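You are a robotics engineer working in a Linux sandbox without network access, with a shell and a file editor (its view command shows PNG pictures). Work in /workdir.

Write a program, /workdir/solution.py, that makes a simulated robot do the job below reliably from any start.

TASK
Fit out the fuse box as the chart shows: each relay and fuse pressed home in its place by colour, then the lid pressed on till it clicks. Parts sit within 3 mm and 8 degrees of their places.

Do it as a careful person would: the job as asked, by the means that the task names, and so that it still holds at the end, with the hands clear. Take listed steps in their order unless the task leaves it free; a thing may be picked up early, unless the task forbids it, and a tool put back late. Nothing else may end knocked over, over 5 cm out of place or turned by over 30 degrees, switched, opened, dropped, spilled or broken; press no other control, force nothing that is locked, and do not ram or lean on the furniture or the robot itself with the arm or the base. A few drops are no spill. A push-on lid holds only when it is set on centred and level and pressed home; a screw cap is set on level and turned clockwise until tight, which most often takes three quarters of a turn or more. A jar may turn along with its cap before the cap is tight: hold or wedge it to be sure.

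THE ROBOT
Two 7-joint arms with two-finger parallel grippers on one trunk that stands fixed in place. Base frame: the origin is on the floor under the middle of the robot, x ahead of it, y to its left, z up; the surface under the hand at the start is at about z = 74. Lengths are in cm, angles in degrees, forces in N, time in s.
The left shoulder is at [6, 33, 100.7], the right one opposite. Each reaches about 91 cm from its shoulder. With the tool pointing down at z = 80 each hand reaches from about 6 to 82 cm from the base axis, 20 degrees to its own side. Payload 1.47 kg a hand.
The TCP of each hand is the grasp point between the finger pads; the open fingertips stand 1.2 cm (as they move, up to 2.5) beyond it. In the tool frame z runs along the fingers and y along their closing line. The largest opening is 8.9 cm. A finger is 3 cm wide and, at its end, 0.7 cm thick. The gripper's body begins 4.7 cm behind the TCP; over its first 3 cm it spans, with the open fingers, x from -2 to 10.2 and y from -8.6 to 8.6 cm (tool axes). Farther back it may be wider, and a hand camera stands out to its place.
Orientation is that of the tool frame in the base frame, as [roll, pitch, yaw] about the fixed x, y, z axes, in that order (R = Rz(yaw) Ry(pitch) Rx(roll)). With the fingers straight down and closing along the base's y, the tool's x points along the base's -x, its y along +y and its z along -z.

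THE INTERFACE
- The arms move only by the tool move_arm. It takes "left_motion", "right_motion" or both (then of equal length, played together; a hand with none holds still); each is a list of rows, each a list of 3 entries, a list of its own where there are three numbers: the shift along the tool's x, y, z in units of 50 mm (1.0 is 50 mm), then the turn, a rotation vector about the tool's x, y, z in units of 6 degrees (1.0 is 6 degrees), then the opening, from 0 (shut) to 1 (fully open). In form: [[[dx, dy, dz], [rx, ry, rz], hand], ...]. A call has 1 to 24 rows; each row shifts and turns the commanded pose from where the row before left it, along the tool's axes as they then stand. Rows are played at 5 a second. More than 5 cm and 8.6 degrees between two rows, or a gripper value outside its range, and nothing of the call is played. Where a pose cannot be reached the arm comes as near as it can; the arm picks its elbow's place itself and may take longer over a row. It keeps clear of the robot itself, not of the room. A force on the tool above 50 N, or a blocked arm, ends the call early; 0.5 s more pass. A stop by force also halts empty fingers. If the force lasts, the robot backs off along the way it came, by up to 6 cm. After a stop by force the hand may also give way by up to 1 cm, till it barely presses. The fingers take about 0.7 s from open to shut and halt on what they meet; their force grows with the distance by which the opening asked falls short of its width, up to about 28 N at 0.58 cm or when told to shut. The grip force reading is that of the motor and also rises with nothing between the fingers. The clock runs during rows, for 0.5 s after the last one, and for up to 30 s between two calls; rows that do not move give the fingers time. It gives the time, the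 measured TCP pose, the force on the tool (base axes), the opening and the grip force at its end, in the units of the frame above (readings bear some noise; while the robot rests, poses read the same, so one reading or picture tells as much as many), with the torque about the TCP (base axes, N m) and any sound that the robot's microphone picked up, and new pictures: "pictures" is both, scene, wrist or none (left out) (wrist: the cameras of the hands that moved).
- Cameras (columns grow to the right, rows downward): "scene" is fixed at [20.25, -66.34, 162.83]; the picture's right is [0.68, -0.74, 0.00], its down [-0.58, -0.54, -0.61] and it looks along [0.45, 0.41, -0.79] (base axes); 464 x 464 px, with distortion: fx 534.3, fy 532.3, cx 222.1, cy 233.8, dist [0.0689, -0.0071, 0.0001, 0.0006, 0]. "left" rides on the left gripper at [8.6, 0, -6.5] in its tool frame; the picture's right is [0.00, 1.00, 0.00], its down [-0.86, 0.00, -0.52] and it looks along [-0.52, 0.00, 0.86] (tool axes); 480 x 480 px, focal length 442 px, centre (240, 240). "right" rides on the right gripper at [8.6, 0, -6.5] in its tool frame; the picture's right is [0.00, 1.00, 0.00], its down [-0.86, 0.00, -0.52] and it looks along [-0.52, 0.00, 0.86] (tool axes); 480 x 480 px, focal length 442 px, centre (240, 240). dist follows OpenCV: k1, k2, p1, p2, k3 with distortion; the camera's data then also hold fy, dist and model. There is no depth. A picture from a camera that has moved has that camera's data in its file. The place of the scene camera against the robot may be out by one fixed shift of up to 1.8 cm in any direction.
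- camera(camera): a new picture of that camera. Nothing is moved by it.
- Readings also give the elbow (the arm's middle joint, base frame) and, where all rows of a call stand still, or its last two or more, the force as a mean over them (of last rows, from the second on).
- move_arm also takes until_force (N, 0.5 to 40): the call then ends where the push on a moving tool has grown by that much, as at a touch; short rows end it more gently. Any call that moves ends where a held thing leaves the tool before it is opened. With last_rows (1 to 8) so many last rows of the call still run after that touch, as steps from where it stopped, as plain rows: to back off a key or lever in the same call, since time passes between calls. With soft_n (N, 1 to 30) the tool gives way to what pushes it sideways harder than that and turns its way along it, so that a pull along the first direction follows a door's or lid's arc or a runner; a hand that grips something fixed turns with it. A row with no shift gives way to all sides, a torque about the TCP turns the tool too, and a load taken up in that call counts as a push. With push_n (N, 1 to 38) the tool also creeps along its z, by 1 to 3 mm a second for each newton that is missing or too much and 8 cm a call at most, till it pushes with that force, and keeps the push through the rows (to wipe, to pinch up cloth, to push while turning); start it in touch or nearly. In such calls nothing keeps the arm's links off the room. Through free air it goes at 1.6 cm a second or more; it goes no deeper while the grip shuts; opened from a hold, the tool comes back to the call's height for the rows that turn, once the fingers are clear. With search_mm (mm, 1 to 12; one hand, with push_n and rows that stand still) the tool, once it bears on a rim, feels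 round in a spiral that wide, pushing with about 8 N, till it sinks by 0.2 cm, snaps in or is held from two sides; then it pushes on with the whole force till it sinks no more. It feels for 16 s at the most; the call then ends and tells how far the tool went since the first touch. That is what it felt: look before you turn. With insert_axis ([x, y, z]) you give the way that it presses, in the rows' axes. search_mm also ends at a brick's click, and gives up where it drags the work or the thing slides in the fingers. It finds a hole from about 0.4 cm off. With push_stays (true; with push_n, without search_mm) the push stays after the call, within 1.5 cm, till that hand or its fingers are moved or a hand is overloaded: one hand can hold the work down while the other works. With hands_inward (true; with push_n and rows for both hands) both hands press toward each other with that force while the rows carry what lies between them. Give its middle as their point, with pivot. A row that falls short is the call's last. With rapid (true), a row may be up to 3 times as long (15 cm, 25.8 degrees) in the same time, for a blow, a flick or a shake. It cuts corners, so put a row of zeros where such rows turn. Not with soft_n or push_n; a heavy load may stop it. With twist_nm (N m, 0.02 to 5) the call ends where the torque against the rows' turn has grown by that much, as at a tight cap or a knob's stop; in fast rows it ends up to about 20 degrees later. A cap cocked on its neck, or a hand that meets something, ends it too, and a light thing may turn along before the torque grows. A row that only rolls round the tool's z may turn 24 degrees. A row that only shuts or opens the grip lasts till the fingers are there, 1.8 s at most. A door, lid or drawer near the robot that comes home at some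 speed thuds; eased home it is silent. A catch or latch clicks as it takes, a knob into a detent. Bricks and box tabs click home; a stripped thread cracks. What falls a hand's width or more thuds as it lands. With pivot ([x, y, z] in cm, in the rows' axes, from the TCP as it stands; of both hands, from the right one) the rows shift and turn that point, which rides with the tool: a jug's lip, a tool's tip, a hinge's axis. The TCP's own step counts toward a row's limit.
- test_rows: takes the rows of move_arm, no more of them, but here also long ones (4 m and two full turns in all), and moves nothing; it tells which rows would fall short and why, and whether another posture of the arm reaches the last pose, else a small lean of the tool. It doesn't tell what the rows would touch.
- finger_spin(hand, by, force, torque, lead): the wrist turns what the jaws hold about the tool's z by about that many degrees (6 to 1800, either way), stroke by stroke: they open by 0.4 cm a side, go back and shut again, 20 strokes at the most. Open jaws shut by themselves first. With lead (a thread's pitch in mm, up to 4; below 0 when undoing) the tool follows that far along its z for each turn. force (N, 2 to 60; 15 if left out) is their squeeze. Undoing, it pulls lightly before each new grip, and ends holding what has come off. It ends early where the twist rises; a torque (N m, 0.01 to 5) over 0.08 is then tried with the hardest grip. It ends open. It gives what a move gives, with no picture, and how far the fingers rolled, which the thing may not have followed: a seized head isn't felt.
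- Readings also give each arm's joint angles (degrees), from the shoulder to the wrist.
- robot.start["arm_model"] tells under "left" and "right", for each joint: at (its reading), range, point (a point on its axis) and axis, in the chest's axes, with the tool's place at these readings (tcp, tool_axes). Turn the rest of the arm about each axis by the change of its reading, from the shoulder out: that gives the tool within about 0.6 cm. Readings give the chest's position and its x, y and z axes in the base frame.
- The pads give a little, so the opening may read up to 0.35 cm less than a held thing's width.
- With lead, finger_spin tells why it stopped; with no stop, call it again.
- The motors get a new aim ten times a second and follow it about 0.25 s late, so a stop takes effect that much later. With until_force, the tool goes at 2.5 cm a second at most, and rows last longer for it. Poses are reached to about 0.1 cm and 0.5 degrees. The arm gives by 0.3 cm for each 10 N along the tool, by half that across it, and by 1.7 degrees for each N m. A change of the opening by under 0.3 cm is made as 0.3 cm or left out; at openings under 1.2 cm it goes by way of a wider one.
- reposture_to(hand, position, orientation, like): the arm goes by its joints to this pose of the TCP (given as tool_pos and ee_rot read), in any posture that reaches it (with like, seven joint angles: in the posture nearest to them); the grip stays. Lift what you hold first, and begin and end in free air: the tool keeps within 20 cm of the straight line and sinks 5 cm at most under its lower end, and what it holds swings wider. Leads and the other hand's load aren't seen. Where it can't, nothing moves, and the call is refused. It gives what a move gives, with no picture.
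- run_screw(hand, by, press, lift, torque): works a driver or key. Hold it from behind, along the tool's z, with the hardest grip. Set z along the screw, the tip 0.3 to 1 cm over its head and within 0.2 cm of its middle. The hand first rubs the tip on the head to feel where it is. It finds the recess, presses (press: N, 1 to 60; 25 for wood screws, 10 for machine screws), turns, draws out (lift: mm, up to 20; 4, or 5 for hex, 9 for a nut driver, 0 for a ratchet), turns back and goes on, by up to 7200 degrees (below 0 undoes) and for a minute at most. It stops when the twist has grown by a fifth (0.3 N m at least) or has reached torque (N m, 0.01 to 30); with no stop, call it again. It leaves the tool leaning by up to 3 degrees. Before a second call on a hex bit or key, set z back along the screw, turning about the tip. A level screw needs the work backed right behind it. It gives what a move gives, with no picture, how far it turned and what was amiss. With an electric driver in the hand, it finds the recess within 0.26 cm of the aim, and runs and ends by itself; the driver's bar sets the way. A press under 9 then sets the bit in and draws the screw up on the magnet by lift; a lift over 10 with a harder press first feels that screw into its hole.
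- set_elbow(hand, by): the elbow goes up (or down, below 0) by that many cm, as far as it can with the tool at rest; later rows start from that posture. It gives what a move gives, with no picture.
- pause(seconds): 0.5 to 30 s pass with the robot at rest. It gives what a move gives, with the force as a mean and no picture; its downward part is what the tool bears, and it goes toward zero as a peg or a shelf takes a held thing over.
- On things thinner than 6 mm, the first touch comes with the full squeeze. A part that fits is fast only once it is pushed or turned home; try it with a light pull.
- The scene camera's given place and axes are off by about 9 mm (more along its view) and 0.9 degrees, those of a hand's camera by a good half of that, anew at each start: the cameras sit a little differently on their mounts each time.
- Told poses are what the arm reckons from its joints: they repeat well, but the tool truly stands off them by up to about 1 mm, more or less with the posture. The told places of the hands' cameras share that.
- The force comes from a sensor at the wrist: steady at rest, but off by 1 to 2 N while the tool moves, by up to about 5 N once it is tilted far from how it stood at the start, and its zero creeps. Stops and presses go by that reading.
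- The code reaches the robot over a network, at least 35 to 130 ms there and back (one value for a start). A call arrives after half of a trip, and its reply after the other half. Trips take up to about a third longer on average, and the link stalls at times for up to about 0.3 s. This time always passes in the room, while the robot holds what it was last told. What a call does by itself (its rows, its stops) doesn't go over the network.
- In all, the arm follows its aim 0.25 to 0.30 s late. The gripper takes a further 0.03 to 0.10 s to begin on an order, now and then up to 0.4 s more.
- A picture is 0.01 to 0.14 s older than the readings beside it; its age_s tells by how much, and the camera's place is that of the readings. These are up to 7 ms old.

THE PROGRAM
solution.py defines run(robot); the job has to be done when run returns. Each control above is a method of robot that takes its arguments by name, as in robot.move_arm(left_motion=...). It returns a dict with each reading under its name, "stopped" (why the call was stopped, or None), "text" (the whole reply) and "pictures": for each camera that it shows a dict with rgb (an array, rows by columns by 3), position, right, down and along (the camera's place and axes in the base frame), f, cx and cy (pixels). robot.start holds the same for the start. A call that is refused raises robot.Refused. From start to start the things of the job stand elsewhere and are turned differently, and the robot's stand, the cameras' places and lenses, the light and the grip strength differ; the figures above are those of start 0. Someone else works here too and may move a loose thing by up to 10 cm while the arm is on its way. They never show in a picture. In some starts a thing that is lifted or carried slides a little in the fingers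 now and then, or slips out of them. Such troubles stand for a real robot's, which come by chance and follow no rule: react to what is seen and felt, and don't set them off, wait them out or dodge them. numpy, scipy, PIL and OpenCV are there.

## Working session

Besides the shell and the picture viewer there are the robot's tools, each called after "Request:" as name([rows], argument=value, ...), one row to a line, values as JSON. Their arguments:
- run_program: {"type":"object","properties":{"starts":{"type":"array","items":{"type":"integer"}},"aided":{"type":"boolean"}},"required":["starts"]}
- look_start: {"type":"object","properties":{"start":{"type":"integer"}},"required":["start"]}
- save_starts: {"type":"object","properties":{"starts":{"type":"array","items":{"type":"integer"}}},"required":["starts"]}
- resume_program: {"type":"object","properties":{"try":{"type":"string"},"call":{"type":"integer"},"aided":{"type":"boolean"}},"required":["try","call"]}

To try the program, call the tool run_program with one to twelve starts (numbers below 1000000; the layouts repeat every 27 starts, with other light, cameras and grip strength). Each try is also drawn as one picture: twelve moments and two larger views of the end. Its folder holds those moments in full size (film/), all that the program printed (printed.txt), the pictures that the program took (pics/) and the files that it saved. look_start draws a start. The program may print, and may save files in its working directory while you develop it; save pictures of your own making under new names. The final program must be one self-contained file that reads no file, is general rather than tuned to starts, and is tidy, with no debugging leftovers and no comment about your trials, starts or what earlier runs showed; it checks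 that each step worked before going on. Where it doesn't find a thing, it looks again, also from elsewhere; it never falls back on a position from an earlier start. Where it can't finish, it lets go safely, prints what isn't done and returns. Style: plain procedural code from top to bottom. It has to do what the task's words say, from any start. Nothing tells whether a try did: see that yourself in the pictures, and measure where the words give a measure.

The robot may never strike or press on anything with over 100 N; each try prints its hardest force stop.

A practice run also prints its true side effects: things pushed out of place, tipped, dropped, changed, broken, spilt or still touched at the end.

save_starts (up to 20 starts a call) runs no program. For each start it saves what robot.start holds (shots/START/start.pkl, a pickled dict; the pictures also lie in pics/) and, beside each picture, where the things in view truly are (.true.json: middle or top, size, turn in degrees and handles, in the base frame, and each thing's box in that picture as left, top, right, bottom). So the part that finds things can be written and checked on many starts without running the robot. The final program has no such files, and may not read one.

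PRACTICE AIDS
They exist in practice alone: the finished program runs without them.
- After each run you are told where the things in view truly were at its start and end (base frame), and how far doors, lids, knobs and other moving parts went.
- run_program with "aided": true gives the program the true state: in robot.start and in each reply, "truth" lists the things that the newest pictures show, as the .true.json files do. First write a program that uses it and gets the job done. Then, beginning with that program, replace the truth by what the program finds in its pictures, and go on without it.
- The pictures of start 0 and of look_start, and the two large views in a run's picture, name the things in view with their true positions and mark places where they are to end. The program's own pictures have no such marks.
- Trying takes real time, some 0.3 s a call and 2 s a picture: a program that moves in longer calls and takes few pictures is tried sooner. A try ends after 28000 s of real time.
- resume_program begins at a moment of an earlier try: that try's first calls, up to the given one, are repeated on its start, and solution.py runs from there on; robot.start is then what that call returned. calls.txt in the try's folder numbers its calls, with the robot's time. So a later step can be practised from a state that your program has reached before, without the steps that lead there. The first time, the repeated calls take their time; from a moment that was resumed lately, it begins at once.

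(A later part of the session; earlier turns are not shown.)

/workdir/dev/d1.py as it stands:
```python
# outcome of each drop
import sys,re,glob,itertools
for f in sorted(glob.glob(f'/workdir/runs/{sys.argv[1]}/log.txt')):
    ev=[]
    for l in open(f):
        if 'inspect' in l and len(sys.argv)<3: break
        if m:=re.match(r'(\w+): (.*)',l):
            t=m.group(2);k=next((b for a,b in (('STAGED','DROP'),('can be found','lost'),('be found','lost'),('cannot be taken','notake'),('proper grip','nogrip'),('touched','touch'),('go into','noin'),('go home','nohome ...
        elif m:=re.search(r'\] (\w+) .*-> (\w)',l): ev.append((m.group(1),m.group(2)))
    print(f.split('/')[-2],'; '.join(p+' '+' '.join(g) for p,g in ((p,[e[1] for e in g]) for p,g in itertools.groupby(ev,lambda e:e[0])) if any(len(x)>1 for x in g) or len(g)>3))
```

Request:
run_program(starts=[108,109,110,111,112,113,114,115,116,117,118,120])

```text
start 108: the program ran to its end; ended at 909 s after 467 calls; force stops 0; side effects: none; picture: runs/023_start108/film.png
truly, at the start (base frame, cm): green fuse middle [54.2, 8.5, 76.1], turned 90.0 degrees; blue fuse middle [58.8, 4.9, 76.1], turned 90.0 degrees; yellow fuse middle [54.2, 15.7, 76.1], turned 90.0 degrees; red fuse middle [58.8, 8.5, 76.1], turned 90.0 degrees; orange fuse middle [49.1, -3.5, 74.4], turned 70.0 degrees; orange fuse middle [59.7, 15.7, 76.1], turned 90.0 degrees; green fuse middle [54.2, 4.9, 76.1], turned 90.0 degrees; blue fuse middle [58.8, 1.3, 76.1], turned 90.0 degrees; yellow fuse middle [54.2, 12.1, 76.1], turned 90.0 degrees; black relay middle [68.3, -2.4, 75.4], turned -80.0 degrees; grey relay middle [80.8, 17.8, 75.4], turned -15.0 degrees; white relay middle [75.3, -7.1, 75.4],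 turned -174.0 degrees; brown relay middle [75.6, 5.2, 75.4], turned 64.0 degrees; fuse box lid middle [59.7, -49.2, 77.1], turned 142.0 degrees; purple fuse middle [58.8, 12.1, 76.1], turned 90.0 degrees
truly, at the end (base frame, cm): red fuse middle [58.6, -23.6, 78.9], turned 90.0 degrees; fuse box lid middle [63.0, -20.0, 80.3], turned -90.0 degrees; purple fuse middle [58.8, 12.1, 76.1], turned 90.0 degrees
fitted 14 real 935 cpu 99

start 109: the program ran to its end; ended at 3435 s after 1147 calls; force stops 0; side effects: none; picture: runs/023_start109/film.png
truly, at the start (base frame, cm): green fuse middle [54.2, 8.5, 76.1], turned 90.0 degrees; blue fuse middle [58.8, 4.9, 76.1], turned 90.0 degrees; yellow fuse middle [39.1, 6.8, 74.4], turned 97.0 degrees; red fuse middle [58.8, 8.5, 76.1], turned 90.0 degrees; orange fuse middle [44.2, -8.4, 74.4], turned 177.0 degrees; orange fuse middle [66.5, 21.9, 74.4], turned -112.0 degrees; green fuse middle [51.2, -2.4, 74.4], turned 89.0 degrees; blue fuse middle [58.8, 1.3, 76.1], turned 90.0 degrees; yellow fuse middle [44.2, 12.7, 74.4], turned -67.0 degrees; black relay middle [71.1, 2.7, 75.4], turned 101.0 degrees; grey relay middle [76.1, 18.1, 75.4], turned -135.0 degrees; white relay middle [64.9, 0.3, 75.4], turned -167.0 degrees; brown relay middle [69.4, 9.1, 75.4], turned -73.0 degrees; fuse box lid middle [52.9, -59.7, 77.1], turned 86.0 degrees; purple fuse middle [58.8, 12.1, 76.1], turned 90.0 degrees
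truly, at the end (base frame, cm): green fuse middle [62.6, -18.2, 78.9], turned 90.0 degrees; blue fuse middle [58.6, -16.4, 78.9], turned 90.0 degrees; yellow fuse middle [58.6, -20.0, 78.9], turned 90.0 degrees; red fuse middle [58.6, -23.6, 78.9], turned 90.0 degrees; orange fuse middle [62.6, -14.6, 78.9], turned 90.0 degrees; orange fuse middle [58.6, -27.2, 78.9], turned 90.0 degrees; green fuse middle [58.6, -12.8, 78.9], turned 90.0 degrees; blue fuse middle [62.6, -21.8, 78.9], turned 90.0 degrees; yellow fuse middle [62.6, -25.4, 78.9], turned 90.0 degrees; black relay middle [67.2, -12.5, 79.2], turned 89.0 degrees; grey relay middle [67.2, -17.5, 79.2], turned 89.0 degrees; white relay middle [45.4, 21.6, 75.4], turned -47.0 degrees; brown relay middle [67.1, -27.5, 79.2], turned 90.0 degrees; fuse box lid middle [52.9, -59.7, 77.1], turned 86.0 degrees; purple fuse middle [58.8, 12.1, 76.1], turned 90.0 degrees
fitted 12 real 3927 cpu 1846

start 110: the program ran to its end; ended at 1233 s after 616 calls; force stops 0; side effects: none; picture: runs/023_start110/film.png
truly, at the start (base frame, cm): green fuse middle [54.2, 8.5, 76.1], turned 90.0 degrees; blue fuse middle [58.8, 4.9, 76.1], turned 90.0 degrees; yellow fuse middle [56.8, 20.8, 74.4], turned 93.0 degrees; red fuse middle [58.8, 8.5, 76.1], turned 90.0 degrees; orange fuse middle [43.3, -16.1, 74.4], turned -118.0 degrees; orange fuse middle [75.1, 8.5, 74.4], turned -126.0 degrees; green fuse middle [54.2, 4.9, 76.1], turned 90.0 degrees; blue fuse middle [57.6, -5.0, 74.6], turned 100.0 degrees; yellow fuse middle [54.2, 12.1, 76.1], turned 90.0 degrees; black relay middle [68.3, 4.5, 75.4], turned -45.0 degrees; grey relay middle [81.7, 19.8, 75.4], turned -78.0 degrees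; white relay middle [72.5, -0.9, 75.4], turned -1.0 degrees; brown relay middle [72.8, 15.8, 75.4], turned 100.0 degrees; fuse box lid middle [68.5, -47.9, 77.1], turned 163.0 degrees; purple fuse middle [58.8, 12.1, 76.1], turned 90.0 degrees
truly, at the end (base frame, cm): red fuse middle [58.6, -23.6, 78.9], turned 90.0 degrees; fuse box lid middle [63.0, -20.0, 80.3], turned -90.0 degrees; purple fuse middle [58.8, 12.1, 76.1], turned 90.0 degrees
fitted 14 real 1210 cpu 165

start 111: the program ran to its end; ended at 1153 s after 587 calls; force stops 1, the hardest at 50 N; side effects: none; picture: runs/023_start111/film.png
truly, at the start (base frame, cm): green fuse middle [59.2, 13.5, 76.1], turned 90.0 degrees; blue fuse middle [63.8, 9.9, 76.1], turned 90.0 degrees; yellow fuse middle [44.7, 19.0, 74.4], turned 36.0 degrees; red fuse middle [63.8, 13.5, 76.1], turned 90.0 degrees; orange fuse middle [45.8, -5.5, 74.4], turned 117.0 degrees; orange fuse middle [73.3, 22.2, 74.4], turned -78.0 degrees; green fuse middle [59.2, 9.9, 76.1], turned 90.0 degrees; blue fuse middle [63.0, 2.4, 74.4], turned 176.0 degrees; yellow fuse middle [59.2, 17.1, 76.1], turned 90.0 degrees; black relay middle [74.9, 10.1, 75.4], turned 167.0 degrees; grey relay middle [79.2, 20.2, 75.4], turned -11.0 degrees; white relay middle [81.3, -0.9, 75.4], turned -32.0 degrees; brown relay middle [71.3, 15.9, 75.9], turned 72.0 degrees; fuse box lid middle [59.2, -44.9, 77.1], turned -64.0 degrees; purple fuse middle [63.8, 17.1, 76.1], turned 90.0 degrees
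truly, at the end (base frame, cm): red fuse middle [63.6, -18.6, 78.9], turned 90.0 degrees; fuse box lid middle [68.0, -15.0, 80.3], turned 90.0 degrees; purple fuse middle [63.8, 17.1, 76.1], turned 90.0 degrees
fitted 14 real 1118 cpu 131

start 112: the program ran to its end; ended at 820 s after 437 calls; force stops 0; side effects: none; picture: runs/023_start112/film.png
truly, at the start (base frame, cm): green fuse middle [54.2, -1.5, 76.1], turned 90.0 degrees; blue fuse middle [58.8, -5.1, 76.1], turned 90.0 degrees; yellow fuse middle [55.1, 13.7, 74.4], turned 126.0 degrees; red fuse middle [58.8, -1.5, 76.1], turned 90.0 degrees; orange fuse middle [45.6, -10.4, 74.4], turned -55.0 degrees; orange fuse middle [58.8, 5.7, 76.1], turned 90.0 degrees; green fuse middle [54.2, -5.1, 76.1], turned 90.0 degrees; blue fuse middle [58.8, -8.7, 76.1], turned 90.0 degrees; yellow fuse middle [33.2, -4.7, 74.4], turned -57.0 degrees; black relay middle [79.8, -13.9, 75.4], turned -3.0 degrees; grey relay middle [61.5, 15.5, 75.4], turned -20.0 degrees; white relay middle [67.7, -7.5, 75.4], turned -49.0 degrees; brown relay middle [66.0, 2.7, 75.4], turned -93.0 degrees; fuse box lid middle [53.0, -64.7, 77.1], turned -117.0 degrees; purple fuse middle [58.8, 2.1, 76.1], turned 90.0 degrees
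truly, at the end (base frame, cm): yellow fuse middle [62.6, -35.4, 78.9], turned 90.0 degrees; red fuse middle [58.6, -33.6, 78.9], turned 90.0 degrees; fuse box lid middle [63.0, -30.0, 80.3], turned -90.0 degrees
fitted 14 real 848 cpu 83

start 113: the program ran to its end; ended at 1027 s after 534 calls; force stops 0; side effects: none; picture: runs/023_start113/film.png
truly, at the start (base frame, cm): green fuse middle [59.2, 3.5, 76.1], turned 90.0 degrees; blue fuse middle [63.8, -0.1, 76.1], turned 90.0 degrees; yellow fuse middle [59.2, 10.7, 76.1], turned 90.0 degrees; red fuse middle [69.6, 1.5, 74.4], turned -74.0 degrees; orange fuse middle [58.9, -12.5, 74.8], turned 170.0 degrees; orange fuse middle [63.8, 10.7, 76.1], turned 90.0 degrees; green fuse middle [50.4, -12.8, 74.4], turned -73.0 degrees; blue fuse middle [53.4, -20.3, 74.4], turned 130.0 degrees; yellow fuse middle [42.2, 4.1, 74.4], turned 166.0 degrees; black relay middle [76.5, -0.7, 75.4], turned -26.0 degrees; grey relay middle [70.8, 10.3, 75.4], turned 57.0 degrees; white relay middle [76.2, -7.2, 75.4], turned 119.0 degrees; brown relay middle [81.7, 9.0, 75.4], turned 51.0 degrees; fuse box lid middle [78.7, -54.0, 77.1], turned -114.0 degrees; purple fuse middle [63.8, 7.1, 76.1], turned 90.0 degrees
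truly, at the end (base frame, cm): red fuse middle [63.6, -28.6, 78.9], turned 90.0 degrees; fuse box lid middle [68.0, -25.0, 80.3], turned -90.0 degrees
fitted 14 real 1008 cpu 99

start 114: the program ran to its end; ended at 881 s after 474 calls; force stops 0; side effects: none; picture: runs/023_start114/film.png
truly, at the start (base frame, cm): green fuse middle [42.3, 18.5, 74.4], turned -171.0 degrees; blue fuse middle [63.8, 14.9, 76.1], turned 90.0 degrees; yellow fuse middle [59.2, 25.7, 76.1], turned 90.0 degrees; red fuse middle [63.8, 18.5, 76.1], turned 90.0 degrees; orange fuse middle [53.1, 6.7, 74.4], turned 49.0 degrees; orange fuse middle [63.8, 25.7, 76.1], turned 90.0 degrees; green fuse middle [59.2, 14.9, 76.1], turned 90.0 degrees; blue fuse middle [63.8, 11.3, 76.1], turned 90.0 degrees; yellow fuse middle [52.2, 29.4, 74.4], turned 141.0 degrees; black relay middle [73.8, 15.1, 75.9], turned 52.0 degrees; grey relay middle [66.2, 33.4, 75.4], turned 63.0 degrees; white relay middle [76.0, 7.8, 75.4], turned 13.0 degrees; brown relay middle [81.2, 14.0, 75.4], turned -111.0 degrees; fuse box lid middle [66.3, -48.7, 77.1], turned -131.0 degrees; purple fuse middle [63.8, 22.1, 76.1], turned 90.0 degrees
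truly, at the end (base frame, cm): orange fuse middle [63.6, -17.2, 78.9], turned 90.0 degrees; fuse box lid middle [68.0, -10.0, 80.3], turned -90.0 degrees; purple fuse middle [63.8, 22.1, 76.1], turned 90.0 degrees
fitted 14 real 895 cpu 93

start 115: the program ran to its end; ended at 1213 s after 654 calls; force stops 0; side effects: none; picture: runs/023_start115/film.png
truly, at the start (base frame, cm): green fuse middle [44.2, 3.2, 74.4], turned 117.0 degrees; blue fuse middle [58.8, 14.9, 76.1], turned 90.0 degrees; yellow fuse middle [54.2, 25.7, 76.1], turned 90.0 degrees; red fuse middle [68.5, 16.3, 74.4], turned 16.0 degrees; orange fuse middle [48.8, -6.3, 74.4], turned -176.0 degrees; orange fuse middle [66.7, 28.7, 74.4], turned 142.0 degrees; green fuse middle [50.9, 0.3, 74.4], turned -40.0 degrees; blue fuse middle [61.2, 4.1, 75.0], turned 28.0 degrees; yellow fuse middle [54.2, 22.1, 76.1], turned 90.0 degrees; black relay middle [80.0, 4.5, 75.4], turned 56.0 degrees; grey relay middle [68.3, 22.9, 75.9], turned 83.0 degrees; white relay middle [81.4, -3.0, 75.4], turned -5.0 degrees; brown relay middle [73.0, 9.7, 75.4], turned 158.0 degrees; fuse box lid middle [58.1, -41.6, 77.1], turned -166.0 degrees; purple fuse middle [58.8, 22.1, 76.1], turned 90.0 degrees
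truly, at the end (base frame, cm): green fuse middle [62.6, -8.2, 78.9], turned 90.0 degrees; blue fuse middle [62.6, -11.8, 78.9], turned 90.0 degrees; yellow fuse middle [58.6, -10.0, 78.9], turned 90.0 degrees; red fuse middle [58.6, -13.6, 78.9], turned 90.0 degrees; orange fuse middle [58.6, -17.2, 78.9], turned 90.0 degrees; orange fuse middle [62.6, -4.6, 78.9], turned 90.0 degrees; green fuse middle [58.6, -2.8, 78.9], turned 90.0 degrees; blue fuse middle [58.6, -6.4, 78.9], turned 90.0 degrees; yellow fuse middle [62.6, -15.4, 78.9], turned 90.0 degrees; black relay middle [67.2, -2.5, 79.2], turned 90.0 degrees; grey relay middle [67.2, -7.5, 79.2], turned 90.0 degrees; white relay middle [67.2, -12.5, 79.2], turned 90.0 degrees; fuse box lid middle [63.0, -10.0, 80.3], turned -90.0 degrees; purple fuse middle [58.8, 22.1, 76.1], turned 90.0 degrees
fitted 14 real 1171 cpu 133

start 116: the program ran to its end; ended at 942 s after 496 calls; force stops 0; side effects: none; picture: runs/023_start116/film.png
truly, at the start (base frame, cm): green fuse middle [54.2, 8.5, 76.1], turned 90.0 degrees; blue fuse middle [58.8, 4.9, 76.1], turned 90.0 degrees; yellow fuse middle [41.1, 14.3, 74.4], turned -120.0 degrees; red fuse middle [58.8, 8.5, 76.1], turned 90.0 degrees; orange fuse middle [48.4, -9.2, 74.4], turned 174.0 degrees; orange fuse middle [64.2, 21.5, 74.4], turned 30.0 degrees; green fuse middle [54.2, 4.9, 76.1], turned 90.0 degrees; blue fuse middle [58.8, 1.3, 76.1], turned 90.0 degrees; yellow fuse middle [52.9, 23.4, 74.4], turned 2.0 degrees; black relay middle [74.2, 7.5, 75.4], turned -74.0 degrees; grey relay middle [70.3, 15.7, 75.4], turned 105.0 degrees; white relay middle [78.3, -13.6, 75.4], turned 76.0 degrees; brown relay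 middle [80.0, 2.3, 75.4], turned 165.0 degrees; fuse box lid middle [62.0, -50.8, 77.1], turned -51.0 degrees; purple fuse middle [58.8, 12.1, 76.1], turned 90.0 degrees
truly, at the end (base frame, cm): orange fuse middle [58.6, -27.2, 78.9], turned 90.0 degrees; fuse box lid middle [63.0, -20.0, 80.3], turned 90.0 degrees; purple fuse middle [58.8, 12.1, 76.1], turned 90.0 degrees
fitted 14 real 987 cpu 108

start 117: the program ran to its end; ended at 1103 s after 574 calls; force stops 0; side effects: none; picture: runs/023_start117/film.png
truly, at the start (base frame, cm): green fuse middle [41.5, 11.3, 74.4], turned -134.0 degrees; blue fuse middle [58.8, 14.9, 76.1], turned 90.0 degrees; yellow fuse middle [41.1, 21.9, 74.4], turned -139.0 degrees; red fuse middle [58.8, 18.5, 76.1], turned 90.0 degrees; orange fuse middle [47.1, 3.0, 74.4], turned 82.0 degrees; orange fuse middle [69.3, 33.4, 74.4], turned 169.0 degrees; green fuse middle [47.5, 16.0, 74.4], turned 121.0 degrees; blue fuse middle [58.8, 11.3, 76.1], turned 90.0 degrees; yellow fuse middle [56.4, 34.1, 74.4], turned -107.0 degrees; black relay middle [78.2, 12.0, 75.4], turned -63.0 degrees; grey relay middle [78.9, 29.1, 75.4], turned -141.0 degrees; white relay middle [68.5, 11.8, 75.4], turned 19.0 degrees; brown relay middle [69.1, 19.3, 75.4], turned 64.0 degrees; fuse box lid middle [56.7, -44.5, 77.1], turned -159.0 degrees; purple fuse middle [58.8, 22.1, 76.1], turned 90.0 degrees
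truly, at the end (base frame, cm): green fuse middle [58.6, -2.8, 78.9], turned 90.0 degrees; orange fuse middle [58.6, -17.2, 78.9], turned 90.0 degrees; fuse box lid middle [63.0, -10.0, 80.3], turned -90.0 degrees; purple fuse middle [58.8, 22.1, 76.1], turned 90.0 degrees
fitted 14 real 1057 cpu 104

start 118: the program ran to its end; ended at 1414 s after 735 calls; force stops 0; side effects: none; picture: runs/023_start118/film.png
truly, at the start (base frame, cm): green fuse middle [54.2, 8.5, 76.1], turned 90.0 degrees; blue fuse middle [58.8, 4.9, 76.1], turned 90.0 degrees; yellow fuse middle [66.6, 10.7, 74.4], turned -162.0 degrees; red fuse middle [58.8, 8.5, 76.1], turned 90.0 degrees; orange fuse middle [45.6, -10.3, 74.4], turned 21.0 degrees; orange fuse middle [56.0, 20.7, 74.4], turned -96.0 degrees; green fuse middle [54.2, 4.9, 76.1], turned 90.0 degrees; blue fuse middle [65.3, -0.7, 74.4], turned -172.0 degrees; yellow fuse middle [35.5, -3.5, 74.4], turned -61.0 degrees; black relay middle [75.3, -6.0, 75.4], turned -92.0 degrees; grey relay middle [79.1, 25.5, 75.4], turned 8.0 degrees; white relay middle [72.4, 0.5, 75.4], turned -24.0 degrees; brown relay middle [72.7, 14.6, 75.4], turned -71.0 degrees; fuse box lid middle [60.2, -56.9, 77.1], turned 103.0 degrees; purple fuse middle [58.8, 12.1, 76.1], turned 90.0 degrees
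truly, at the end (base frame, cm): orange fuse middle [58.6, -27.2, 78.9], turned 90.0 degrees; fuse box lid middle [63.0, -20.0, 80.3], turned -90.0 degrees; purple fuse middle [58.8, 12.1, 76.1], turned 90.0 degrees
fitted 14 real 1332 cpu 162

start 120: the program ran to its end; ended at 1085 s after 571 calls; force stops 0; side effects: none; picture: runs/023_start120/film.png
truly, at the start (base frame, cm): green fuse middle [41.9, -3.1, 74.4], turned 179.0 degrees; blue fuse middle [70.5, 5.1, 74.4], turned 22.0 degrees; yellow fuse middle [42.5, 6.3, 74.4], turned 137.0 degrees; red fuse middle [63.8, 8.5, 76.1], turned 90.0 degrees; orange fuse middle [50.6, -13.1, 74.4], turned 77.0 degrees; orange fuse middle [69.4, 16.3, 74.4], turned 171.0 degrees; green fuse middle [59.2, 4.9, 76.1], turned 90.0 degrees; blue fuse middle [71.3, -5.0, 74.8], turned 103.0 degrees; yellow fuse middle [56.1, -4.4, 74.4], turned 61.0 degrees; black relay middle [77.2, 4.5, 75.4], turned -163.0 degrees; grey relay middle [80.7, 19.9, 75.4], turned -63.0 degrees; white relay middle [81.4, -13.1, 75.4], turned -52.0 degrees; brown relay middle [80.0, 11.3, 75.4], turned -107.0 degrees; fuse box lid middle [62.7, -53.0, 77.1], turned 21.0 degrees; purple fuse middle [63.8, 12.1, 76.1], turned 90.0 degrees
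truly, at the end (base frame, cm): red fuse middle [63.6, -23.6, 78.9], turned 90.0 degrees; fuse box lid middle [68.0, -20.0, 80.3], turned 90.0 degrees; purple fuse middle [63.8, 12.1, 76.1], turned 90.0 degrees
fitted 14 real 1041 cpu 101
```

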